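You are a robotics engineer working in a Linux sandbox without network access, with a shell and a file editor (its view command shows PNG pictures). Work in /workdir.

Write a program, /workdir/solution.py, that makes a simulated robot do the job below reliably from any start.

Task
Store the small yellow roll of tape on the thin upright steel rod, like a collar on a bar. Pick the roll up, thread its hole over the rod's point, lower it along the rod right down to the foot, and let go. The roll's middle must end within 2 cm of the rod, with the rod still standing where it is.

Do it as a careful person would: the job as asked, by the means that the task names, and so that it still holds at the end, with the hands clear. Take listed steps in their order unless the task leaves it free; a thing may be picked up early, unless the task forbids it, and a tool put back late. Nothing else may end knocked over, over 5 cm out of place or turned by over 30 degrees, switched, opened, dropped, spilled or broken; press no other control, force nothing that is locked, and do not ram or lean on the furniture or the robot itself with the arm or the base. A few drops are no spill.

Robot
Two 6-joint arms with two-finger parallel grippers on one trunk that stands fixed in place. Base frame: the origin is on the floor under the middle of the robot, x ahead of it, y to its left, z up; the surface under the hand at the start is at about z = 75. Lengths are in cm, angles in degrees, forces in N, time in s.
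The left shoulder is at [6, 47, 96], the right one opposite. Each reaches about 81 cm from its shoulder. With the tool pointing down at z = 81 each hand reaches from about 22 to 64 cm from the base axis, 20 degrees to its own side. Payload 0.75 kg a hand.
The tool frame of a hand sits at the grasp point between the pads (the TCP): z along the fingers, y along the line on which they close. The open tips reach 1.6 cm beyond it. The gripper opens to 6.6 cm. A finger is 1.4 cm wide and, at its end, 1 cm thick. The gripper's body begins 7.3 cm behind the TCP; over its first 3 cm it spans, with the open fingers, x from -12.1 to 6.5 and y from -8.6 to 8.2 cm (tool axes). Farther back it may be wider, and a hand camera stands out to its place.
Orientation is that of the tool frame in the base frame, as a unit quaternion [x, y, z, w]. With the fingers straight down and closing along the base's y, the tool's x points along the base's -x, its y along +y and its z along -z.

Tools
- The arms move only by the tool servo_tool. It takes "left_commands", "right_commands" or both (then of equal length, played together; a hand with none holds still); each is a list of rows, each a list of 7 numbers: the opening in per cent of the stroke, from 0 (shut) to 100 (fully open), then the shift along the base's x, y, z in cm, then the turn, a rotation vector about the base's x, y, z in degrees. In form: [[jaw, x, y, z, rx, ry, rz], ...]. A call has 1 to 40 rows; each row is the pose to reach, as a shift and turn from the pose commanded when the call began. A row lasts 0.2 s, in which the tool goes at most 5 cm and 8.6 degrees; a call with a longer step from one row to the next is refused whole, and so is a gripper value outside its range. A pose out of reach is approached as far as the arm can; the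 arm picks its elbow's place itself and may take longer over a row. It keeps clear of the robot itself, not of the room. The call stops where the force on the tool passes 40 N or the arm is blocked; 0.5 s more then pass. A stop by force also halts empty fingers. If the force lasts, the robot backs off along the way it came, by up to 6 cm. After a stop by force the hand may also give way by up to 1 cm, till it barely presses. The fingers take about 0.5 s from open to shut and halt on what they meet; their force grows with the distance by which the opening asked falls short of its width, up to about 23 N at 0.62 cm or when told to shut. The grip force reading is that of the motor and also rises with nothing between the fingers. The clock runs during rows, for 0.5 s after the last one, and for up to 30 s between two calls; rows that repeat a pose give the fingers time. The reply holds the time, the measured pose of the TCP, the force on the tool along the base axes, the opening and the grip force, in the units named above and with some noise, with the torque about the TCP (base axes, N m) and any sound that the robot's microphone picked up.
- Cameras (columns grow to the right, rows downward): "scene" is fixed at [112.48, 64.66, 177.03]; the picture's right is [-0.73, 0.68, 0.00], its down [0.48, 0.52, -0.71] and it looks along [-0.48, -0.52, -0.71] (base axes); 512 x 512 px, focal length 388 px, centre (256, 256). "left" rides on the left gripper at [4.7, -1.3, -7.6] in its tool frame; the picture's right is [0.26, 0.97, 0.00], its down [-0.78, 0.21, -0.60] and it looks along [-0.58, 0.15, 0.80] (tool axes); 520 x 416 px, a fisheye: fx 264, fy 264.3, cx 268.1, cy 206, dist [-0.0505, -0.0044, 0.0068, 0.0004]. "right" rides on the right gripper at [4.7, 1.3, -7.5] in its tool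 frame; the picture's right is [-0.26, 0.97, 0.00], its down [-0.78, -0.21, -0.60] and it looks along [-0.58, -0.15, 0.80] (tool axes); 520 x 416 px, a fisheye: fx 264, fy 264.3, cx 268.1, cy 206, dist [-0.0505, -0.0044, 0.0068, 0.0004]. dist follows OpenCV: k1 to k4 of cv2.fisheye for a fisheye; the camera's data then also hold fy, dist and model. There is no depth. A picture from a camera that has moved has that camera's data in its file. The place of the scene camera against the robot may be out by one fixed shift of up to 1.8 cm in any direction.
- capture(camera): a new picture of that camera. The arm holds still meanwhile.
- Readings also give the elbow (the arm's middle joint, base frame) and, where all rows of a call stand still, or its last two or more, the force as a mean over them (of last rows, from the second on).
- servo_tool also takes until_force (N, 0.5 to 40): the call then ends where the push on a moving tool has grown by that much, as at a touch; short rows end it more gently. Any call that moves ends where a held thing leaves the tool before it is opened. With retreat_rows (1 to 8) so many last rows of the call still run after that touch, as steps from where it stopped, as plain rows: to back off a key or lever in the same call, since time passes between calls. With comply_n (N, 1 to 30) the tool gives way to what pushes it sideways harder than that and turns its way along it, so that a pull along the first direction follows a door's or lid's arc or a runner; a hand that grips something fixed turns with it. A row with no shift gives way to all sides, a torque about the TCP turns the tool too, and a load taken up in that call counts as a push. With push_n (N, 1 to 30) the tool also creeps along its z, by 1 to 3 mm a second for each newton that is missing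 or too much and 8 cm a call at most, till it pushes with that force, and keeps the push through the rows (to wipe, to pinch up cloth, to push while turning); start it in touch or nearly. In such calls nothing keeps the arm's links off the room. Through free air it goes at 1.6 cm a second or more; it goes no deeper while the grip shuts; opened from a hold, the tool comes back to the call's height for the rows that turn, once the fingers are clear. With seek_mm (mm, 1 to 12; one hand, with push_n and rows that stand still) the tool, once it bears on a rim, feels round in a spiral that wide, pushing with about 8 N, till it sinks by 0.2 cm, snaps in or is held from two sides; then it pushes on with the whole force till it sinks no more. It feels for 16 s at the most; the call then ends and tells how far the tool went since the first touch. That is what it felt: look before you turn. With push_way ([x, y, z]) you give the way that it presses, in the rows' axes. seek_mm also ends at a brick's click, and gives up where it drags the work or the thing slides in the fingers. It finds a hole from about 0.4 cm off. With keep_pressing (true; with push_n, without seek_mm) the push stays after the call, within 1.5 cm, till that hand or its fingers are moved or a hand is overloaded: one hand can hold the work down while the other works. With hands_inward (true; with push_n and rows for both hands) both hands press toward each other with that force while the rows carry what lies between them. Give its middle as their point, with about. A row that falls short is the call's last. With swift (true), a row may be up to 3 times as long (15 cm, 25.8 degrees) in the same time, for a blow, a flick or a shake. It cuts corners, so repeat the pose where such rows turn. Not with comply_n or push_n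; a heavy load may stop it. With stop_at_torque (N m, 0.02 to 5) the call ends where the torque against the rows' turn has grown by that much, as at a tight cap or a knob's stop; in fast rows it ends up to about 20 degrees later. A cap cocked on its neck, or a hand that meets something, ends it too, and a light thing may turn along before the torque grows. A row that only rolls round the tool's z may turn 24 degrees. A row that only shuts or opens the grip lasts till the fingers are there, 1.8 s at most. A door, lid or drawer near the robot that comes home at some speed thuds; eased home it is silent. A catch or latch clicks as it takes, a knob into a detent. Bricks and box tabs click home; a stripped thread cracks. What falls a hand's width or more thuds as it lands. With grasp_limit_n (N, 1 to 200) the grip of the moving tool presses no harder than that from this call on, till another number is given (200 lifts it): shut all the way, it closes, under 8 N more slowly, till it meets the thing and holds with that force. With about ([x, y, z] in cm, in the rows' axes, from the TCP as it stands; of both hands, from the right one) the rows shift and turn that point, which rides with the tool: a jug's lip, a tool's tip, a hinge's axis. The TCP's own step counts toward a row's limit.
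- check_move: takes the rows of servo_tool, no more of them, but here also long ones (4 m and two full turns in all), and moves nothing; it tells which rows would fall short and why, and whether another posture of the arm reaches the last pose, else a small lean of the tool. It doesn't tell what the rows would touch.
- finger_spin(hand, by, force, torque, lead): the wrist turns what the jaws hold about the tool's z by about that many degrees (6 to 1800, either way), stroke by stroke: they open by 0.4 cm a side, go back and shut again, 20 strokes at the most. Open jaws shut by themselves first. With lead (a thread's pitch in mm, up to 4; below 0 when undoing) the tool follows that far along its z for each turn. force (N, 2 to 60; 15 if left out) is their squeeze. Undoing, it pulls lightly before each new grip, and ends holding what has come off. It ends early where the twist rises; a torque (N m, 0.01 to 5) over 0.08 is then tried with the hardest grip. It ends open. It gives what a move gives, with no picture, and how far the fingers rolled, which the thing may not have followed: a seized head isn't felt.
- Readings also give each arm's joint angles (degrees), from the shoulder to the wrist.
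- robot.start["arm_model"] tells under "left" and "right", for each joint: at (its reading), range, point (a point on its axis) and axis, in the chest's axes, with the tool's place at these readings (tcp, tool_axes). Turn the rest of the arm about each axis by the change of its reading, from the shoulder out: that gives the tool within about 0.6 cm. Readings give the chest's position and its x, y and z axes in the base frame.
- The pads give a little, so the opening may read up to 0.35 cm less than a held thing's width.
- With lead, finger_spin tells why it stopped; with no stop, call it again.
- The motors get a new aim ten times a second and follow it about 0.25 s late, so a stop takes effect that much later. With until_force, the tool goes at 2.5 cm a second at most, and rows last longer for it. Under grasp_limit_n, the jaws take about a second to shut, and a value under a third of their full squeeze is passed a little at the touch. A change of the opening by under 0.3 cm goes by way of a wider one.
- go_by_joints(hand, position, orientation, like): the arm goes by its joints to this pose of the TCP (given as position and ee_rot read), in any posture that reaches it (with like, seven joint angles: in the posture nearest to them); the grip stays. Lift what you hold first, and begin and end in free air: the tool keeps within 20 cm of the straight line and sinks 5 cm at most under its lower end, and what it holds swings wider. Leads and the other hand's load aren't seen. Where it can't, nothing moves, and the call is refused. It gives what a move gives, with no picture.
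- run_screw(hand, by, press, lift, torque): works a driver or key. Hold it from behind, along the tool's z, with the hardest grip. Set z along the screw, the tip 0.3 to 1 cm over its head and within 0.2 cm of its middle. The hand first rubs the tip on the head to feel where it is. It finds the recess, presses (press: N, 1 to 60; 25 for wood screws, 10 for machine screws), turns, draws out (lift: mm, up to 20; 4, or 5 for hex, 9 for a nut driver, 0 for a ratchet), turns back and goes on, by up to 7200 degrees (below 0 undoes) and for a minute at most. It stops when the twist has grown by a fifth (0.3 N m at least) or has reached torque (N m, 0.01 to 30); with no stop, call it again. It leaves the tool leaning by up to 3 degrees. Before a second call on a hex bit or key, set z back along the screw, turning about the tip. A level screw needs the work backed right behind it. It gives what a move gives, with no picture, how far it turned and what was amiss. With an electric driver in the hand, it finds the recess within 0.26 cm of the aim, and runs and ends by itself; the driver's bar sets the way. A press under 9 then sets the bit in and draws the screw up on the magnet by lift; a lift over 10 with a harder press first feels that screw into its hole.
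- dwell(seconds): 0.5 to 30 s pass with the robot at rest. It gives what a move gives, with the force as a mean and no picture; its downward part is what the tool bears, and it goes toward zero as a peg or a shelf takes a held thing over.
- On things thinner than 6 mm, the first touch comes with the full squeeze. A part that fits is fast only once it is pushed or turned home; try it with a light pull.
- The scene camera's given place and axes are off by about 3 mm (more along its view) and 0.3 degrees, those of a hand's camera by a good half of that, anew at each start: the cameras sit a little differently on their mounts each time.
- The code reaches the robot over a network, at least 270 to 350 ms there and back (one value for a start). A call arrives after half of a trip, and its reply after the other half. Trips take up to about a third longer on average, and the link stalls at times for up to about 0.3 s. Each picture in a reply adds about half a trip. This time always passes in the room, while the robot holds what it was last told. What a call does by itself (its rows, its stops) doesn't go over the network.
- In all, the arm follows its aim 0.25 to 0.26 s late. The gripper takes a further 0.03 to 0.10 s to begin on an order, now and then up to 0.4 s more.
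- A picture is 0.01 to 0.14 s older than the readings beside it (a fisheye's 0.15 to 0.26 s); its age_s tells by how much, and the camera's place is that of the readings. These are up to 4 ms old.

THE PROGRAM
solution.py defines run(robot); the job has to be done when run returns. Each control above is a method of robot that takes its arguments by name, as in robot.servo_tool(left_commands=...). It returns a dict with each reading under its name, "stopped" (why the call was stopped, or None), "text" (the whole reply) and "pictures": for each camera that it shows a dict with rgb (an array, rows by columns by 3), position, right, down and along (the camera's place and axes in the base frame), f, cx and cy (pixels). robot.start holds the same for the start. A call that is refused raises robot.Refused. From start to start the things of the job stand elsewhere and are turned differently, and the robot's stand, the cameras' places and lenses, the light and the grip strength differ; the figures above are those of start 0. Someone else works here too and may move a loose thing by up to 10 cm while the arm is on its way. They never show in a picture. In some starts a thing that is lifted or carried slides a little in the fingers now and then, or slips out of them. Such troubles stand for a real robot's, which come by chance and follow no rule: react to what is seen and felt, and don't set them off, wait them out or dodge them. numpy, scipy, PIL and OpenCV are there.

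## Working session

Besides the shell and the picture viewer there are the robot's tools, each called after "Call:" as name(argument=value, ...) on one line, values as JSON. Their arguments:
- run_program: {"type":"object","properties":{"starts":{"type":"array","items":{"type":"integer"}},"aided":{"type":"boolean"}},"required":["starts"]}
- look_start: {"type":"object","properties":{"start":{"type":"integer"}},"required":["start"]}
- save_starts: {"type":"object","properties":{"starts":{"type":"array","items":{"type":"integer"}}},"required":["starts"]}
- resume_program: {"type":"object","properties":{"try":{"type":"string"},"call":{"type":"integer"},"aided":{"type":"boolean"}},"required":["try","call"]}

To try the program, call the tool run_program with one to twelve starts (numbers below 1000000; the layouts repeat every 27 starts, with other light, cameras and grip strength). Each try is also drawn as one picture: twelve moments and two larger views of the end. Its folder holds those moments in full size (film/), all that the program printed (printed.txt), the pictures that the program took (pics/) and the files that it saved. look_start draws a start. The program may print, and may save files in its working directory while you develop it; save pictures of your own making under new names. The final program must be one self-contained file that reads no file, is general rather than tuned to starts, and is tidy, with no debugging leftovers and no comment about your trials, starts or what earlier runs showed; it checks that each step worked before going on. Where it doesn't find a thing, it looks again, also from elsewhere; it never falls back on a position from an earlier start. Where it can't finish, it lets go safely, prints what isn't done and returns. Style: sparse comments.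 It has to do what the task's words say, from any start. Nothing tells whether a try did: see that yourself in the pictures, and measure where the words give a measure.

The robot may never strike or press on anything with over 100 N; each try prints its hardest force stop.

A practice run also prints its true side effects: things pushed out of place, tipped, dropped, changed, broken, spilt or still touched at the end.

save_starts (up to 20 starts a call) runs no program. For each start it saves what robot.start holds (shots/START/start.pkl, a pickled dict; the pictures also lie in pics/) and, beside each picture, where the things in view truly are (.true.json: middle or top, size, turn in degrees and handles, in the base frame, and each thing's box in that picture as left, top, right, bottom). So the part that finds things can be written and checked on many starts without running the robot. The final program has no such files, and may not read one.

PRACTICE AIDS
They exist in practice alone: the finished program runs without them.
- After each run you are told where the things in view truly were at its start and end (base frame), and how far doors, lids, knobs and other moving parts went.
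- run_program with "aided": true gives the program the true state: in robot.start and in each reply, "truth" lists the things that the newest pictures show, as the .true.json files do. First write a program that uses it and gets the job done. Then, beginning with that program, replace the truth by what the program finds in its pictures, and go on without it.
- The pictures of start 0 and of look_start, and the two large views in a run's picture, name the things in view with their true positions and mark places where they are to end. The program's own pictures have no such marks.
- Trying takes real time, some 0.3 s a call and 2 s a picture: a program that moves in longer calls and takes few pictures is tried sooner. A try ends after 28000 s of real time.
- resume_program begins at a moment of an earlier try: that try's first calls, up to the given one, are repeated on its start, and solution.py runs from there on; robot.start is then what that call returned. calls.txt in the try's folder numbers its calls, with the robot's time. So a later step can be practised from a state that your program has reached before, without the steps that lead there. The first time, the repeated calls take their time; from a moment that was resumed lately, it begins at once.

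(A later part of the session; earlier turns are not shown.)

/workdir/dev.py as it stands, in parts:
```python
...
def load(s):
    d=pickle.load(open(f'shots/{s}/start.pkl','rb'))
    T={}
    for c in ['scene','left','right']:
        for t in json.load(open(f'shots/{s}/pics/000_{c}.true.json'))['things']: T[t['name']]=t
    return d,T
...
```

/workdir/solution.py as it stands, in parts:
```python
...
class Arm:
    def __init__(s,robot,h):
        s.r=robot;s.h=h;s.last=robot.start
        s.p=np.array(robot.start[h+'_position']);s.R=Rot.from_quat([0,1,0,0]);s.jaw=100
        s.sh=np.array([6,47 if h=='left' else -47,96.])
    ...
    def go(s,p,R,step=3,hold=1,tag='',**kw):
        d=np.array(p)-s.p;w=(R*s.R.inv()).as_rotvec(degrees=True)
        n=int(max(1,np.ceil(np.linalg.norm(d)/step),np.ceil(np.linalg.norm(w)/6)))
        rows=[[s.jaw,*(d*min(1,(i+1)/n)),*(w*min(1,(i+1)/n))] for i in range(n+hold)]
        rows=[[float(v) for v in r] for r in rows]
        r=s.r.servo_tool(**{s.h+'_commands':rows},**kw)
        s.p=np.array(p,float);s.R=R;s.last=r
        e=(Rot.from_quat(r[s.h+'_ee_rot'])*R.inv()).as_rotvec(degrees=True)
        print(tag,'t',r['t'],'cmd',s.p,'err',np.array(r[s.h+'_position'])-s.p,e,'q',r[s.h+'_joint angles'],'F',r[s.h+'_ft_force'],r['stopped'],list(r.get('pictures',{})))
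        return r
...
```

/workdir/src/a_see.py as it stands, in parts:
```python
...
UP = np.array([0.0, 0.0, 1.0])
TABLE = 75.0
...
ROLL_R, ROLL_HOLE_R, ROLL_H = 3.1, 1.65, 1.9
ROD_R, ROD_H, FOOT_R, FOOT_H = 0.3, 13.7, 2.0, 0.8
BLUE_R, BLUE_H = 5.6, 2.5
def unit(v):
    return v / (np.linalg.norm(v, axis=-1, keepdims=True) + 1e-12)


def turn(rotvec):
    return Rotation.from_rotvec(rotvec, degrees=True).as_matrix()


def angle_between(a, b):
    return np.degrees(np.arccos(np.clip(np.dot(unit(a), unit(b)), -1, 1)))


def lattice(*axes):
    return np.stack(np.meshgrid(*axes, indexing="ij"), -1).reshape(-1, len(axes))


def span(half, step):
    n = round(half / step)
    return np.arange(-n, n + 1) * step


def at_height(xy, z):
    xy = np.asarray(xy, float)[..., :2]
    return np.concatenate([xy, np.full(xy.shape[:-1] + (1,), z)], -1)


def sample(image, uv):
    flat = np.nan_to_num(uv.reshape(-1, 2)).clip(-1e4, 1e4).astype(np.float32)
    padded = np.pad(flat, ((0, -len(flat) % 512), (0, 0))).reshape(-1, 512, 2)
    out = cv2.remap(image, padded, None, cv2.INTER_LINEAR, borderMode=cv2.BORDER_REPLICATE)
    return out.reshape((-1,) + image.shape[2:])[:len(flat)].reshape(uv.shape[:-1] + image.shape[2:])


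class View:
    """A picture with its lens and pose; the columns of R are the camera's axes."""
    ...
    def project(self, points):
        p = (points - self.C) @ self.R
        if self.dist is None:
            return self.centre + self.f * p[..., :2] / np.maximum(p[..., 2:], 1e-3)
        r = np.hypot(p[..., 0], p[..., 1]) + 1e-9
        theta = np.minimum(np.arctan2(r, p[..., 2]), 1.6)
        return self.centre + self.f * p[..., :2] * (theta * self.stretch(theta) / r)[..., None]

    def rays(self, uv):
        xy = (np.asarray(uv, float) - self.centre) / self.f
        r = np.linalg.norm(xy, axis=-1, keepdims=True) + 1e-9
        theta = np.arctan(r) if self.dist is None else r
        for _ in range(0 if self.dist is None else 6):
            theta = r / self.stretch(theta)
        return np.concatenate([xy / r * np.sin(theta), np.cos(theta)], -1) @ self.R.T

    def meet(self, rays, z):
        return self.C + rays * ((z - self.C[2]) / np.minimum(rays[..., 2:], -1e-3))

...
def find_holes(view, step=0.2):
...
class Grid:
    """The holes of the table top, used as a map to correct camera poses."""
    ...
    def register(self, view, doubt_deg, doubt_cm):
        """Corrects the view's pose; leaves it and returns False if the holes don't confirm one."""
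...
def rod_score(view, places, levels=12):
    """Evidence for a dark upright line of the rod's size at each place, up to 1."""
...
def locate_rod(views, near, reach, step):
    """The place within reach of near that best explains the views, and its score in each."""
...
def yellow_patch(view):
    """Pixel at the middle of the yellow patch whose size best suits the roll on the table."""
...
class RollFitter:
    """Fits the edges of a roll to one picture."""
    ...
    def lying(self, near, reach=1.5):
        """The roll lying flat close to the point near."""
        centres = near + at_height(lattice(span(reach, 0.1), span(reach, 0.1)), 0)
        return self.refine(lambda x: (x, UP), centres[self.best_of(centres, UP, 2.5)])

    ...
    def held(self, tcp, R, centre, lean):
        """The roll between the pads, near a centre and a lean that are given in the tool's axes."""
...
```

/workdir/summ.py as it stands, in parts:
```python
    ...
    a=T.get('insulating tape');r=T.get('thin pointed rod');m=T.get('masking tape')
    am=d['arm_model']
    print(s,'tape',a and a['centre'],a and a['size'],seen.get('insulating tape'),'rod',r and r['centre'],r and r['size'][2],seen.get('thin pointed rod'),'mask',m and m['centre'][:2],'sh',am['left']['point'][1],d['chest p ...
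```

```bash
cd /workdir; cat > src/b_arm.py <<'E'


# ---------------------------------------------------------------- the arms

# swing is the hand's heading measured from the line shoulder-TCP, lean its angle from straight down.
Pose = namedtuple("Pose", "tcp swing lean roll")

LEAN = 52.0
GRIP = np.array([0.3, 0.0, 0.95])
TRAVEL_Z = 98.0
LINK, HAND = 30.3, 20.0
FINGER_TIP_Z, FINGER_CORNER_X = 1.6, 0.6
TRUNK_X, TRUNK_Z = 18.0, 83.5

# The open hand as boxes in the tool's axes: x from, x to, half width in y, z from, z to.
HAND_BOXES = np.array([
    [-1.0, 0.9, 4.6, 0.0, 1.6], [-1.5, 1.2, 5.8, -2.0, 0.0], [-2.0, 1.6, 7.2, -4.0, -2.0],
    [-3.0, 2.5, 8.4, -7.3, -4.0], [-5.0, 6.5, 8.6, -10.5, -7.3], [-12.1, 0.0, 3.5, -13.5, -7.3],
    [-6.0, 4.0, 3.5, -23.0, -10.5]])


def heading(R):
    return unit(np.cross(R[:, 1], UP))


def up_in_tool(lean):
    return np.array([-np.sin(np.radians(lean)), 0, -np.cos(np.radians(lean))])


class Arm:
    """One arm. cmd is the pose it was told; tcp and R are where its tool truly is."""

    def __init__(self, robot, side, grid):
        self.robot, self.side, self.grid = robot, side, grid
        start = robot.start
        self.shoulder = np.add(start["chest position"], start["arm_model"][side]["point"][1])
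        self.twist, self.shift, self.registered = np.eye(3), np.zeros(3), False
        self.jaw = 100.0
        self.read(start)
        view = View(start["pictures"][side])
        self.mount_R, self.mount_at = self.R.T @ view.R, self.R.T @ (view.C - self.tcp)
        self.mount_fix, self.tip_samples = np.zeros(3), []
        ahead = heading(self.R)
        swing = np.degrees(np.arctan2(ahead[1], ahead[0])) - self.bearing(self.tcp)
        self.cmd, self.cmd_R = Pose(self.tcp, swing, angle_between(self.R[:, 2], -UP), 0.0), self.R

    def read(self, reply):
        self.tcp = np.array(reply[self.side + "_position"]) + self.shift
        self.R = Rotation.from_quat(reply[self.side + "_ee_rot"]).as_matrix() @ self.twist
        self.width = reply[self.side + "_gripper_width"]

    def bearing(self, point):
        return np.degrees(np.arctan2(point[1] - self.shoulder[1], point[0] - self.shoulder[0]))

    def axes(self, pose):
        angles = [self.bearing(pose.tcp) + pose.swing, 180 - pose.lean, pose.roll]
        return Rotation.from_euler("ZYZ", angles, degrees=True).as_matrix()

    def pose_for(self, tcp, swing, lean):
        """The command that leaves the hand truly at this lean, with its fingers side by side."""
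        up = self.twist @ up_in_tool(lean)
        return Pose(tcp - self.shift, swing, np.degrees(np.arccos(-up[2])), np.degrees(np.arctan2(up[1], -up[0])))

    def tcp_for(self, centre, grip, swing, lean, back=0.0, up=0.0):
        """The TCP that brings the point grip of the hand to centre, or stands back and up from there."""
        tcp = centre
        for _ in range(3):
            R = self.axes(self.pose_for(tcp, swing, lean)) @ self.twist
            tcp = centre - R @ grip - back * heading(R) + up * UP
        return tcp

    def move(self, goal, speed=4.0, **options):
        """Returns False if the robot stopped on the way."""
        def between(k):
            return Pose(*[a + k * (b - a) for a, b in zip(self.cmd, goal)])

        ks = np.linspace(0, 1, 41)
        turns = Rotation.from_matrix([self.axes(between(k)) for k in ks])
        effort = np.maximum(np.degrees((turns[1:] * turns[:-1].inv()).magnitude()) / (1.6 * max(speed, 2)),
                            np.linalg.norm(goal.tcp - self.cmd.tcp) / 40 / speed + 1e-6)
        effort = np.r_[0, np.cumsum(effort)]
        marks = np.linspace(0, effort[-1], int(np.ceil(effort[-1])) + 1)[1:]
        path = [between(k) for k in np.interp(marks, effort, ks)] + [goal]
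        for first in range(0, len(path), 40):
            part = path[first:first + 40]
            rows = [[self.jaw, *(p.tcp - self.cmd.tcp),
                     *Rotation.from_matrix(self.axes(p) @ self.cmd_R.T).as_rotvec(degrees=True)] for p in part]
            reply = self.robot.servo_tool(**{self.side + "_commands": np.array(rows).tolist()}, **options)
            self.read(reply)
            if reply["stopped"]:
                print(f"{self.side} arm stopped: {reply['stopped']}")
                here = self.tcp - self.shift
                nearest = min([self.cmd] + part, key=lambda p: np.linalg.norm(p.tcp - here))
                self.cmd = nearest._replace(tcp=here)
            else:
                self.cmd = part[-1]
            self.cmd_R = self.axes(self.cmd)
            debug(f"  move {self.side} t={reply['t']} cmd={self.cmd.tcp} sw={self.cmd.swing:.0f} lean={self.cmd.lean:.1f} roll={self.cmd.roll:.1f} lag={self.tcp - self.shift - self.cmd.tcp} w={self.width} F={reply[self.side + '_ft_force']} q={np.round(reply[self.side + '_joint angles'])}")
            if reply["stopped"]:
                return False
        return True

    def go(self, tcp, swing, lean, speed=4.0):
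        return self.move(self.pose_for(tcp, swing, lean), speed)

    def creep(self, tcp, lean, speed=1.0, **options):
        """Moves by what is missing to tcp, so that the arm's present lag cancels out."""
        goal = self.pose_for(tcp, self.cmd.swing, lean)._replace(tcp=self.cmd.tcp + tcp - self.tcp)
        return self.move(goal, speed, **options)

    def shift_by(self, step, speed=2.0):
        return self.move(self.cmd._replace(tcp=self.cmd.tcp + step), speed)

    def set_jaw(self, opening):
        self.jaw = opening
        self.read(self.robot.servo_tool(**{self.side + "_commands": [[opening, 0, 0, 0, 0, 0, 0]] * 5}))
        debug("  jaw", opening, self.width)

    def holds(self):
        return self.jaw == 0 and abs(self.width - 2 * ROLL_R + 0.15) < 0.5

    def travel_lean(self, point):
        return float(np.interp(np.linalg.norm((point - self.shoulder)[:2]), [58, 70], [35, LEAN]))

    def rise(self):
        self.shift_by(max(TRAVEL_Z - self.cmd.tcp[2], 0) * UP, 3.0)
        return self.tcp[2] > TABLE + ROD_H + 4.5

    def travel(self, point, swing=0.0, z=TRAVEL_Z):
        point = at_height(point, z)
        if self.cmd.tcp[2] < TRAVEL_Z - 2 and not self.rise():
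            return False
        return self.go(point, swing, self.travel_lean(point), 3.0 if self.jaw == 0 else 4.0)

    def park(self):
        return self.travel([28, np.sign(self.shoulder[1]) * 40], z=104)

    def look(self, picture=None):
        """A picture with its pose corrected; the arm's own corrections are renewed from it."""
        view = View(picture or self.robot.capture(camera=self.side)["pictures"][self.side])
        read_R = view.R @ self.mount_R.T
        read_tcp = view.C - read_R @ self.mount_at
        if self.width > 6.5 and read_tcp[2] > TABLE + 7:
            self.calibrate_fingers(view, read_tcp, read_R)
        mount = self.mount_at + self.mount_fix
        view.R = read_R @ self.twist @ self.mount_R
        view.C = read_tcp + self.shift + read_R @ self.twist @ mount
        view.registered = view.C[2] > TABLE + 5 and (
            self.registered and self.grid.register(view, 3, 0.8)
            or view.C[2] > TABLE + 9 and self.grid.register(view, 9, 2.5))
        self.R = view.R @ self.mount_R.T
        self.tcp = view.C - self.R @ mount
        self.twist, self.shift = read_R.T @ self.R, self.tcp - read_tcp
        self.registered |= view.registered
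        debug(f"  look {self.side} reg={view.registered} twist={Rotation.from_matrix(self.twist).as_rotvec(degrees=True)} shift={self.shift} fix={self.mount_fix} tcp={self.tcp}")
        return view

    def calibrate_fingers(self, view, tcp, R):
        """Corrects the camera's place on the hand from where the open fingertips show."""
        shifts = span(0.6, 0.01)

        def edge(points, outward):
            line = points + shifts[:, None, None] * np.array(outward)
            colours = sample(view.rgb, view.project(tcp + line @ R.T))
            slope = np.linalg.norm(ndimage.gaussian_filter1d(colours, 4, axis=0, order=1), axis=2)
            return shifts[np.sqrt(slope).mean(1).argmax()]

        half = self.width / 2
        ends = [edge(lattice(np.linspace(-0.15, 0.45, 9), [s * half], [FINGER_TIP_Z]), [0, 1, 0]) for s in (-1, 1)]
        depth = (FINGER_TIP_Z - self.mount_at[2]) * (self.width / (self.width + ends[1] - ends[0]) - 1)
        side = np.mean(ends) - depth * self.mount_at[1] / (FINGER_TIP_Z - self.mount_at[2])
        self.tip_samples.append([0, -side, -depth])
        self.mount_fix = np.median(self.tip_samples, 0).clip(-0.35, 0.35)

    def clearance(self, tcp, swing, obstacles):
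        """Room left round the leaning hand and forearm at this TCP; -inf if out of reach."""
        R = self.axes(Pose(tcp, swing, LEAN, 0.0))
        wrist = tcp - HAND * R[:, 2]
        reach = wrist - self.shoulder
        length, outward = np.linalg.norm(reach), unit(at_height(reach, 0))
        if not 20 < length < 57:
            return -np.inf
        rise = np.arccos(length / 2 / LINK) + np.arcsin(reach[2] / length)
        elbow = self.shoulder + LINK * (np.cos(rise) * outward + np.sin(rise) * UP)
        if angle_between(wrist - elbow, R[:, 2]) > 100:
            return -np.inf
        x0, x1, y, z0, z1 = HAND_BOXES.T
        low, high = np.stack([x0, -y, z0], 1), np.stack([x1, y, z1], 1)
        local = ((obstacles - tcp) @ R)[:, None]
        outside = np.maximum(low - local, local - high)
        hand = np.linalg.norm(outside.clip(0), axis=2) + outside.max(2).clip(None, 0)
        forearm = np.linalg.norm(obstacles[:, None] - np.linspace(wrist, elbow, 12), axis=2) - 3.5
        return min(hand.min(), forearm.min())
E
cat > src/c_job.py <<'E'


# ---------------------------------------------------------------- the job

Plan = namedtuple("Plan", "arm swing room merit")

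# Stations on the way to the roll, as (back, up) from the grip. The later ones lie on one
# line, so that no joint turns back and friction keeps the arm's lag the same.
APPROACH = [(7.0, 8.0), (4.6, 3.0), (2.4, 1.4), (1.0, 0.55), (0.0, 0.0)]
SWINGS = [0] + [s * a for a in range(25, 126, 10) for s in (-1, 1)]
MIN_ROOM = 0.7


class Retry(Exception):
    """A step didn't work out; the job goes on from a fresh look."""


class Stuck(Exception):
    """The job can't be finished."""


class Job:
    def __init__(self, robot):
        self.robot = robot
        self.grid = self.map_table()
        self.arms = [Arm(robot, side, self.grid) for side in ("left", "right")]
        self.roll = self.rod = self.blue = None
        for arm in self.arms:
            arm.look(robot.start["pictures"][arm.side])
        # The scene camera's place is less sure than the arms': move the map to agree with them.
        known = [arm for arm in self.arms if arm.registered]
        self.scene_shift = -at_height(np.mean([a.shift for a in known], 0), 0) if known else np.zeros(3)
        self.grid.origin = self.grid.origin + self.scene_shift[:2]
        self.scene_pose = (self.scene_pose[0], self.scene_pose[1] + self.scene_shift)
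        for arm in known:
            arm.shift, arm.tcp = arm.shift + self.scene_shift, arm.tcp + self.scene_shift

    def map_table(self):
        picture = self.robot.start["pictures"]["scene"]
        for _ in range(3):
            view = View(picture)
            holes = find_holes(view)
            if len(holes) >= 9:
                grid = Grid(holes)
                if grid.register(view, 1.5, 2.5):
                    self.scene_pose = (view.R, view.C)
                    return grid
            picture = self.robot.capture(camera="scene")["pictures"]["scene"]
        raise Stuck("the table top isn't recognised")

    def scene(self):
        view = View(self.robot.capture(camera="scene")["pictures"]["scene"])
        view.R, view.C = self.scene_pose
        return view

    # ------------------------------------------------------------ looking

    def survey(self):
        """Finds both rolls and the rod, from more places if the first pictures don't do."""
        for arm in self.arms:
            if not arm.park():
                raise Retry("an arm can't be parked")
        views = [self.scene()] + [v for v in [arm.look() for arm in self.arms] if v.registered]
        lookouts = [(arm, [x, y * np.sign(arm.shoulder[1])])
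                    for x, y in ((24, 22), (40, 18), (45, 40), (16, 20)) for arm in self.arms]
        while not self.read_table(views):
            if not lookouts:
                raise Stuck("the yellow roll isn't to be seen" if self.roll is None else "the rod isn't to be seen")
            arm, point = lookouts.pop(0)
            arm.travel(point, z=104)
            views += [v for v in [arm.look()] if v.registered]
            views[0] = self.scene()
            arm.park()

    def read_table(self, views):
        xs, ys = np.arange(15, 85, 0.3), np.arange(-60, 60, 0.3)
        places = lattice(xs, ys)
        total = sum(ndimage.maximum_filter(rod_score(v, places).reshape(len(xs), -1), 3) for v in views)
        self.rod, scores = locate_rod(views, places[total.argmax()], 1.0, 0.1)
        if (scores > 0.4).sum() < 2 or scores.sum() < 1.1:
            self.rod = None
        self.blue = None
        self.update_blue(views)
        self.roll = next((c for c in map(self.spot_roll, views) if c is not None), None)
        debug("survey rod", self.rod, scores, "roll", self.roll, "blue", self.blue)
        return self.rod is not None and self.roll is not None

    def update_blue(self, views):
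        place, score = max(map(find_blue_roll, views), key=lambda found: found[1])
        if score > (0.1 if self.blue is None else 0.13):
            self.blue = place

    @staticmethod
    def spot_roll(view):
        pixel = yellow_patch(view)
        return None if pixel is None else view.meet(view.rays(pixel), TABLE + ROLL_H / 2)

    def measure_roll(self, view, expected):
        fitter = RollFitter(view)
        roll = fitter.lying(expected)
        if roll.quality < 0.6:
            spot = self.spot_roll(view)
            if spot is not None:
                roll = max(roll, fitter.lying(spot), key=lambda r: r.quality)
        debug("  roll", roll)
        if roll.quality < 0.45:
            raise Retry("the roll isn't lying where it was")
        return roll.centre

    def measure_hold(self, arm, view, grip, lean):
        """Where the held roll is in the hand, and the lean of the hand that makes it level."""
        if not arm.holds():
            raise Retry("the roll slipped out")
        roll = RollFitter(view).held(arm.tcp, arm.R, grip, lean)
        grip, axis = arm.R.T @ (roll.centre - arm.tcp), arm.R.T @ roll.axis
        lean = np.degrees(np.arctan2(-axis[0], -axis[2]))
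        debug("  hold", grip, round(lean, 1), round(roll.quality, 2))
        return grip, lean, roll.quality

    # ------------------------------------------------------------ planning

    def obstacles(self, with_rod=True):
        circle = turn(np.arange(0, 360, 10)[:, None] * UP)[:, :2, 0]
        points = [lattice([TRUNK_X - 6, TRUNK_X - 3, TRUNK_X], np.arange(-60, 61, 1.5), [TRUNK_Z - 4, TRUNK_Z])]
        if self.blue is not None:
            points += [at_height(self.blue + r * circle, TABLE + h)
                       for r, h in ((BLUE_R, BLUE_H), (BLUE_R, 1.0), (BLUE_R / 2, BLUE_H))]
        if with_rod:
            points += [at_height(self.rod + r * circle[::3], TABLE + h)
                       for r, h in [(FOOT_R, FOOT_H)] + [(ROD_R, h) for h in np.linspace(1, ROD_H, 11)]]
        return np.vstack(points)

    def room(self, arm, centre, swing, with_rod=True):
        """The least clearance of the hand on its way to and from a roll at centre."""
        obstacles = self.obstacles(with_rod)
        R = arm.axes(Pose(centre, swing, LEAN, 0.0))
        stations = APPROACH[:3] + [(0, 0), (0, 4), (0, 9), (0, 15), (0, 21), (7, 14)]
        room = np.inf
        for back, up in stations:
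            room = min(room, arm.clearance(centre - R @ GRIP - back * heading(R) + up * UP, swing, obstacles))
            if room < 0:
                break
        return room

    def plan(self, arm, centre, with_rod=True):
        plans = []
        stretch = max(np.linalg.norm((centre - arm.shoulder)[:2]) - 62, 0)
        for swing in SWINGS:
            room = self.room(arm, centre, swing, with_rod)
            merit = min(room, 2.2) - 0.008 * abs(swing) - 0.3 * (swing != 0) - 0.02 * stretch
            plans.append(Plan(arm, swing, room, merit if room >= MIN_ROOM else -np.inf))
            if room >= 2.2:
                break
        return max(plans, key=lambda p: p.merit)

    def foot(self):
        return at_height(self.rod, TABLE + FOOT_H + ROLL_H / 2)

    def free_spot(self, giver, taker):
        """A place on the table where one arm can put the roll down and the other take it up."""
        spots = at_height(lattice(np.arange(32, 50, 3.0), np.arange(-18, 19, 3.0)), TABLE + ROLL_H / 2)

        def merit(spot):
            reach = max(np.linalg.norm((spot - arm.shoulder)[:2]) for arm in (giver, taker))
            return min(self.room(giver, spot, 0), self.room(taker, spot, 0), 4) - 0.05 * reach

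        spot = max(spots, key=merit)
        return spot if min(self.plan(arm, spot).merit for arm in (giver, taker)) > -np.inf else None

    def check_way(self, arm, centre, swing, with_rod=True):
        room = self.room(arm, centre, swing, with_rod)
        if room < MIN_ROOM - 0.4:
            raise Retry("something stands in the hand's way")

    # ------------------------------------------------------------ steps

    def pick(self, arm, swing):
        centre = self.roll
        first = arm.tcp_for(centre, GRIP, swing, LEAN, *APPROACH[0])
        if not arm.travel(first, swing):
            raise Retry("the way to the roll is blocked")
        arm.look()
        scene = self.scene()
        self.update_blue([scene])
        seen = self.spot_roll(scene)
        if seen is not None and np.linalg.norm(seen - centre) > 3:
            raise Retry("the roll has been moved")
        self.check_way(arm, centre, swing)
        if not arm.go(arm.tcp_for(centre, GRIP, swing, LEAN, *APPROACH[0]), swing, LEAN, 3.0):
            raise Retry("the way down to the roll is blocked")
        station = 0
        for _ in range(len(APPROACH) + 5):
            expected, centre = centre, self.measure_roll(arm.look(), centre)
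            if np.linalg.norm(centre - expected) > (2.5 if station == 0 else 1.2):
                raise Retry("the roll has been moved")
            self.check_way(arm, centre, swing)
            miss = arm.tcp - arm.tcp_for(centre, GRIP, swing, LEAN, *APPROACH[station])
            ahead, aside, above = miss @ heading(arm.R), miss @ arm.R[:, 1], miss[2]
            debug(f"station {station} miss {ahead:.2f} {aside:.2f} {above:.2f}")
            if station == len(APPROACH) - 1:
                if -0.3 < ahead < 0.55 and above < 0.3:
                    break
            elif station < 2 or abs(aside) < 0.35:
                station += 1
            if not arm.creep(arm.tcp_for(centre, GRIP, swing, LEAN, *APPROACH[station]), LEAN):
                raise Retry("the fingers met something")
        else:
            raise Retry("the fingers don't get round the roll")
        arm.set_jaw(0)
        if not arm.holds():
            raise Retry("the fingers missed the roll")
        arm.shift_by(4 * UP, 1.0)
        return self.checked_hold(arm, arm.look(), GRIP, LEAN)

    def checked_hold(self, arm, view, grip, lean):
        grip, lean, quality = self.measure_hold(arm, view, grip, lean)
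        self.grip, self.lean = grip, lean
        if quality < 0.35 or abs(lean - LEAN) > 14 or not -0.3 < grip[2] < 1.9:
            raise Retry("the roll sits badly in the fingers")
        return grip, lean

    def lower(self, arm, place, heights, on_rod):
        """Lowers the held roll over place through the heights of its middle, and then until it rests."""
        for height in heights:
            lean = self.working_lean()
            tcp = arm.tcp_for(at_height(place, height), self.grip, arm.cmd.swing, lean)
            if not arm.creep(tcp, lean):
                raise Retry("the roll met something on the way down")
            grip, lean, quality = self.measure_hold(arm, arm.look(), self.grip, self.lean)
            if quality > 0.35:
                self.grip, self.lean = grip, lean
            debug("lower", height, arm.tcp + arm.R @ self.grip - at_height(place, height))
        for _ in range(3):
            gap = (arm.tcp + arm.R @ self.grip)[2] - heights[-1]
            if gap < 0.1 or not arm.shift_by(-(gap + 0.1) * UP, 0.5):
                break

    def working_lean(self):
        """The lean that holds the roll about level and keeps the rod's point off the hand's body."""
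        least = np.degrees(np.arccos((self.grip[2] + 6.7) / (ROD_H - FOOT_H - ROLL_H / 2)))
        return float(np.clip(max(self.lean, least), 49, 56))

    def let_go(self, arm):
        arm.set_jaw(100)
        back = -heading(arm.R)
        arm.shift_by(3.5 * UP + 1.0 * back, 0.8)
        arm.shift_by(7 * UP + 6 * back)

    def put_down(self, arm, spot, swing):
        spot = at_height(spot, TABLE + ROLL_H / 2)
        arm.travel(arm.tcp_for(spot, self.grip, swing, LEAN), swing)
        if not arm.holds():
            raise Retry("the roll slipped out")
        arm.go(arm.tcp_for(spot, self.grip, swing, LEAN, up=8), swing, LEAN, 2.0)
        arm.look()
        self.lower(arm, spot, spot[2] + np.array([2.0, 0.0]), False)
        self.let_go(arm)

    def sight_rod(self, arm, swing):
        """Places the rod from two pictures taken to its left and right."""
        views = []
        stand = arm.tcp_for(self.foot(), self.grip, swing, LEAN, back=8)
        across = np.cross(UP, unit(at_height(self.foot() - stand, 0)))
        for side in sorted((-5, 5), key=lambda s: np.linalg.norm(stand + s * across - arm.tcp)):
            arm.travel(stand + side * across, swing)
            view = arm.look()
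            self.checked_hold(arm, view, self.grip, self.lean)
            views.append(view)
        rod, scores = locate_rod(views, self.rod, 3.0, 0.1)
        debug("rod", rod, scores)
        if scores.min() < 0.25 or not all(v.registered for v in views):
            raise Retry("the rod isn't where it was")
        self.rod = rod
        return views

    def thread(self, arm, swing):
        views = self.sight_rod(arm, swing)
        self.update_blue([self.scene()])
        self.check_way(arm, self.foot(), swing, with_rod=False)
        level = TABLE + ROD_H + ROLL_H / 2

        def tcp_at(height):
            return arm.tcp_for(at_height(self.rod, height), self.grip, swing, self.working_lean())

        arm.go(tcp_at(level + 5.5), swing, self.working_lean(), 2.0)
        for gap in (3.0, 1.2, 0.8, 0.8):
            arm.creep(tcp_at(level + gap), self.working_lean())
            view = arm.look()
            self.checked_hold(arm, view, self.grip, self.lean)
            self.rod, scores = locate_rod(views + [view], self.rod, 0.6, 0.05)
            miss = arm.tcp - tcp_at(level + gap)
            debug("hover", gap, miss, self.rod, scores)
            if scores[-1] < 0.1:
                raise Retry("the rod isn't under the roll")
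            if gap < 2 and np.linalg.norm(miss[:2]) < 0.4:
                break
        else:
            raise Retry("the roll doesn't come over the rod's point")
        rest = self.foot()[2]
        self.lower(arm, self.rod, [level - 2.5, rest + 6, rest + 2, rest], True)
        self.let_go(arm)

    def on_rod(self, arm):
        fitter = RollFitter(arm.look())
        roll = fitter.lying(self.foot())
        debug("end", roll, self.rod)
        return roll.quality > 0.4 and np.linalg.norm(roll.centre[:2] - self.rod) < ROLL_HOLE_R

    def attempt(self):
        self.survey()
        if np.linalg.norm(self.roll[:2] - self.rod) < ROLL_HOLE_R + 0.4:
            return True
        picks = [self.plan(arm, self.roll) for arm in self.arms]
        threads = [self.plan(arm, self.foot(), with_rod=False) for arm in self.arms]
        debug("plans", [(p.swing, round(p.room, 1), round(p.merit, 2)) for p in picks + threads])
        pick, thread = max(zip(picks, threads), key=lambda pair: pair[0].merit + pair[1].merit)
        if pick.merit + thread.merit > -np.inf:
            self.pick(pick.arm, pick.swing)
            self.thread(thread.arm, thread.swing)
            return self.on_rod(thread.arm)
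        pick, thread = max(picks, key=lambda p: p.merit), max(threads, key=lambda p: p.merit)
        spot = self.free_spot(pick.arm, thread.arm) if pick.merit + thread.merit > -np.inf else None
        if spot is None:
            raise Stuck("the roll or the rod is out of reach")
        debug("relay at", spot)
        self.pick(pick.arm, pick.swing)
        self.put_down(pick.arm, spot, self.plan(pick.arm, spot).swing)
        return False

    def recover(self):
        for arm in self.arms:
            if arm.holds():
                spot = self.free_spot(arm, arm)
                self.put_down(arm, spot, self.plan(arm, spot).swing)
            elif arm.jaw == 0:
                arm.set_jaw(100)
            if arm.tcp[2] < TABLE + 5:
                arm.shift_by(4 * UP - 2 * heading(arm.R), 1.0)

    def work(self):
        for _ in range(8):
            try:
                self.recover()
                if self.attempt():
                    return
            except Retry as reason:
                print("trying again:", reason)
        raise Stuck("too many tries")


def run(robot):
    job = None
    try:
        job = Job(robot)
        job.work()
        print("done: the roll lies on the rod's foot")
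    except (Stuck, robot.Refused) as reason:
        print("not done, the roll isn't on the rod:", reason)
    if job:
        for arm in job.arms:
            arm.park()
E
cat > src/z_debug.py <<'E'


np.set_printoptions(precision=2, suppress=True, linewidth=220)
_fh = open("debug.txt", "w")


def debug(*a):
    print(*a, file=_fh, flush=True)
E
cat > build.sh <<'E'
cat src/a_see.py src/b_arm.py src/c_job.py src/z_debug.py > solution.py
E
sh build.sh
cat > t9.py <<'E'
import sys,time
from solution import *
from dev import load
class R: pass
for s in range(27):
    d,T=load(s);r=R();r.start=d
    j=Job(r);j.rod=np.array(T['thin pointed rod']['centre'][:2]);j.roll=np.array(T['insulating tape']['centre']);j.blue=np.array(T.get('masking tape',{'centre':[49,-14.7] if s==8 else [55,-29]})['centre'][:2])
    t=time.time()
    picks=[j.plan(a,j.roll) for a in j.arms];th=[j.plan(a,j.foot(),False) for a in j.arms]
    o=''
    if picks[0].merit<-9: o=j.free_spot(j.arms[1],j.arms[0])
    print(s,[(p.swing,round(float(p.room),1)) for p in picks+th],o,round(time.time()-t,1),[a.mount_fix for a in j.arms],j.grid.nearest(np.array(T['welding table top']['top']))[:2]-T['welding table top']['top'][:2])
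E
python3 t9.py
```

```text
0 [(0, -inf), (35, 5.0), (0, 12.0), (0, -inf)] [41.    0.   75.95] 2.5 [array([ 0.  ,  0.1 , -0.34]), array([ 0.  ,  0.01, -0.18])] [0.34 0.02]
1 [(0, -inf), (45, 2.2), (0, 5.5), (0, 6.5)] [ 38.   -12.    75.95] 1.9 [array([0.  , 0.04, 0.18]), array([ 0.  , -0.1 ,  0.08])] [ 0.05 -0.05]
2 [(-35, 2.7), (25, 1.8), (0, 4.7), (0, -inf)]  0.2 [array([ 0.  ,  0.07, -0.31]), array([ 0.  ,  0.13, -0.13])] [0.02 0.39]
3 [(-65, 2.8), (0, -0.1), (0, 18.0), (0, -inf)]  0.2 [array([ 0.  , -0.06,  0.07]), array([0.  , 0.04, 0.16])] [-0.05 -0.27]
4 [(-85, 1.7), (95, 2.2), (0, 15.0), (0, -inf)]  0.3 [array([ 0.  ,  0.06, -0.06]), array([0.  , 0.06, 0.12])] [-0.05 -0.24]
5 [(-35, 3.7), (0, -0.7), (-25, 2.1), (0, -0.3)]  0.2 [array([ 0.  ,  0.07, -0.13]), array([ 0.  ,  0.  , -0.31])] [0.35 0.1 ]
6 [(25, 4.2), (0, 5.7), (0, 10.6), (0, 12.1)]  0.1 [array([ 0.  ,  0.23, -0.01]), array([0.  , 0.09, 0.15])] [-0.38 -0.1 ]
7 [(-25, 2.5), (35, 2.9), (0, 14.4), (0, -inf)]  0.1 [array([0.  , 0.25, 0.04]), array([ 0.  , -0.05, -0.18])] [-0.03  0.  ]
8 [(0, 4.7), (-65, 2.4), (0, 17.8), (0, -inf)]  0.1 [array([0.  , 0.01, 0.12]), array([ 0.  , -0.15,  0.26])] [-0.15  0.03]
9 [(0, 3.5), (0, 4.8), (0, 11.5), (0, -inf)]  0.1 [array([0.  , 0.07, 0.04]), array([ 0.  , -0.01, -0.01])] [-0.3   0.39]
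10 [(0, 4.1), (0, 4.5), (-35, 6.2), (0, -inf)]  0.1 [array([ 0.  ,  0.12, -0.1 ]), array([ 0.  ,  0.13, -0.04])] [-0.29  0.2 ]
11 [(0, 2.2), (25, 2.4), (0, 9.4), (0, -inf)]  0.1 [array([ 0.  ,  0.09, -0.06]), array([ 0.  ,  0.11, -0.03])] [-0.51 -0.24]
12 [(-65, 1.8), (45, 0.9), (0, 3.6), (-25, 2.6)]  0.3 [array([ 0. , -0. ,  0.1]), array([ 0.  , -0.15, -0.18])] [-0.11 -0.02]
13 [(-25, 5.3), (0, -0.9), (0, 9.9), (0, 11.8)]  0.3 [array([0.  , 0.13, 0.18]), array([ 0.  ,  0.08, -0.11])] [-0.06 -0.08]
14 [(-65, 0.9), (95, 2.1), (0, 13.1), (0, -inf)]  0.3 [array([0.  , 0.01, 0.05]), array([ 0.  , -0.06,  0.16])] [-0.1  -0.07]
15 [(35, 2.1), (-25, 2.3), (-25, 4.3), (0, 3.8)]  0.1 [array([ 0.  ,  0.04, -0.28]), array([ 0.  , -0.07,  0.23])] [-0.01  0.39]
16 [(-45, 1.7), (65, 2.2), (0, 6.5), (0, -inf)]  0.2 [array([ 0.  ,  0.16, -0.13]), array([ 0.  , -0.05,  0.04])] [-0.24 -0.18]
17 [(-25, 3.7), (25, 5.0), (0, 10.6), (0, 3.4)]  0.1 [array([0.  , 0.13, 0.2 ]), array([ 0.  ,  0.11, -0.24])] [-0.44  0.21]
18 [(0, 4.5), (0, 5.0), (0, 13.5), (0, -inf)]  0.1 [array([ 0.  , -0.13,  0.2 ]), array([ 0.  ,  0.13, -0.35])] [-0.13 -0.04]
19 [(0, -0.5), (45, 3.6), (0, 10.0), (0, 10.6)] [ 41.   -15.    75.95] 2.7 [array([ 0.  ,  0.05, -0.07]), array([ 0.  , -0.05, -0.11])] [ 0.15 -0.04]
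20 [(0, -1.3), (85, 3.0), (0, 11.5), (0, -inf)] [41.    0.   75.95] 2.7 [array([0.  , 0.13, 0.29]), array([ 0.  , -0.1 , -0.04])] [-0.11  0.04]
21 [(0, -inf), (-65, 2.4), (0, 14.6), (0, -inf)] [41.    0.   75.95] 2.7 [array([ 0.  ,  0.02, -0.15]), array([ 0.  ,  0.13, -0.11])] [0.02 0.12]
22 [(-25, 4.6), (35, 3.6), (0, 22.3), (0, -inf)]  0.1 [array([0.  , 0.  , 0.04]), array([0.  , 0.06, 0.18])] [-0.55  0.45]
23 [(-35, 3.5), (25, 6.5), (0, 12.7), (0, -inf)]  0.1 [array([ 0.  , -0.08, -0.35]), array([0.  , 0.04, 0.16])] [-0.35 -0.01]
24 [(-95, 2.1), (65, 2.6), (0, 4.3), (0, -inf)]  0.2 [array([0.  , 0.26, 0.08]), array([ 0.  ,  0.06, -0.14])] [-0.15 -0.21]
25 [(-55, 1.9), (65, 2.6), (0, 5.8), (0, 6.2)]  0.2 [array([ 0.  ,  0.23, -0.07]), array([0.  , 0.35, 0.04])] [-0.22 -0.23]
26 [(0, -inf), (0, 2.3), (0, 11.0), (0, -inf)] [41.    0.   75.95] 2.8 [array([ 0.  , -0.03, -0.2 ]), array([ 0.  , -0.11, -0.04])] [0.07 0.72]
```

```bash
cd /workdir; python3 - <<'E'
s=open('src/b_arm.py').read()
old=s[s.index("        half = self.width / 2\n"):s.index("    def clearance(")]
new='''        half, out = self.width / 2, np.linspace(0.3, 0.9, 9)
        ends = [edge(lattice(np.linspace(-0.15, 0.45, 9), [s * half], [FINGER_TIP_Z]), [0, 1, 0]) for s in (-1, 1)]
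        sides = [edge(np.c_[FINGER_CORNER_X - 0.22 * out, s * (half + out), np.full(9, FINGER_TIP_Z)], [1, 0, 0])
                 for s in (-1, 1)]
        seen = np.array([np.mean(sides), np.mean(ends), FINGER_TIP_Z]) - self.mount_at
        scale = self.width / (self.width + ends[1] - ends[0])
        self.tip_samples.append(FINGER_TIP_Z * UP - scale * seen - self.mount_at)
        self.mount_fix = np.median(self.tip_samples, 0).clip(-0.4, 0.4)

'''
new=new.replace("seen = np.array([np.mean(sides), np.mean(ends), FINGER_TIP_Z]) - self.mount_at","middle = np.array([FINGER_CORNER_X, 0, FINGER_TIP_Z])\n        seen = middle + [np.mean(sides), np.mean(ends), 0] - self.mount_at").replace("FINGER_TIP_Z * UP - scale","middle - scale")
open('src/b_arm.py','w').write(s.replace(old,new))
E
sh build.sh
cat > t9.py <<'E'
from solution import *
from dev import load
class R: pass
class G:
    def register(s,*a): return False
o=[]
for s in range(40):
    d,T=load(s);r=R();r.start=d
    for h in ('left','right'):
        a=Arm(r,h,G());a.look(d['pictures'][h]);o.append(a.tip_samples[0])
o=np.array(o);print(np.median(o[::2],0),o[::2].std(0),np.median(o[1::2],0),o[1::2].std(0),np.abs(o).max(0));print(np.corrcoef(o.T))
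E
python3 t9.py
```

```text
[-0.3   0.05 -0.  ] [0.2  0.1  0.19] [-0.25  0.03 -0.04] [0.17 0.1  0.18] [0.62 0.35 0.65]
[[ 1.   -0.03 -0.68]
 [-0.03  1.   -0.  ]
 [-0.68 -0.    1.  ]]
```

Call:
run_program(starts=[9,18])

```text
start 9: the program ran to its end; ended at 275 s after 150 calls; force stops 0; side effects: insulating tape was dropped, not set down; picture: runs/004_start9/film.png
truly, at the start (base frame, cm): insulating tape middle [39.8, 7.0, 75.9], turned 6.0 degrees; welding table top top [65.0, 0.0, 75.0], turned -90.0 degrees; thin pointed rod middle [63.2, 13.6, 81.9], turned -90.0 degrees; masking tape middle [56.0, -8.7, 76.2], turned -90.0 degrees
truly, at the end (base frame, cm): insulating tape middle [29.1, 2.5, 75.9], turned 43.0 degrees; welding table top top [65.0, 0.0, 75.0], turned -90.0 degrees
trying again: the rod isn't under the roll
trying again: the roll isn't lying where it was
trying again: the roll isn't lying where it was
trying again: the roll isn't lying where it was
trying again: the roll isn't lying where it was
trying again: the roll isn't lying where it was
trying again: the roll isn't lying where it was
trying again: the roll isn't lying where it was
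not done, the roll isn't on the rod: too many tries

start 18: the program ran to its end; ended at 95 s after 51 calls; force stops 0; side effects: none; picture: runs/004_start18/film.png
truly, at the start (base frame, cm): insulating tape middle [42.2, 14.3, 75.9], turned 81.0 degrees; welding table top top [60.0, 0.0, 75.0], turned -90.0 degrees; masking tape middle [51.0, -8.2, 76.2], turned -90.0 degrees; thin pointed rod middle [52.6, 18.5, 81.9], turned -90.0 degrees
truly, at the end (base frame, cm): insulating tape middle [53.1, 18.2, 76.7], turned 92.0 degrees; welding table top top [60.0, 0.0, 75.0], turned -90.0 degrees
done: the roll lies on the rod's foot
```

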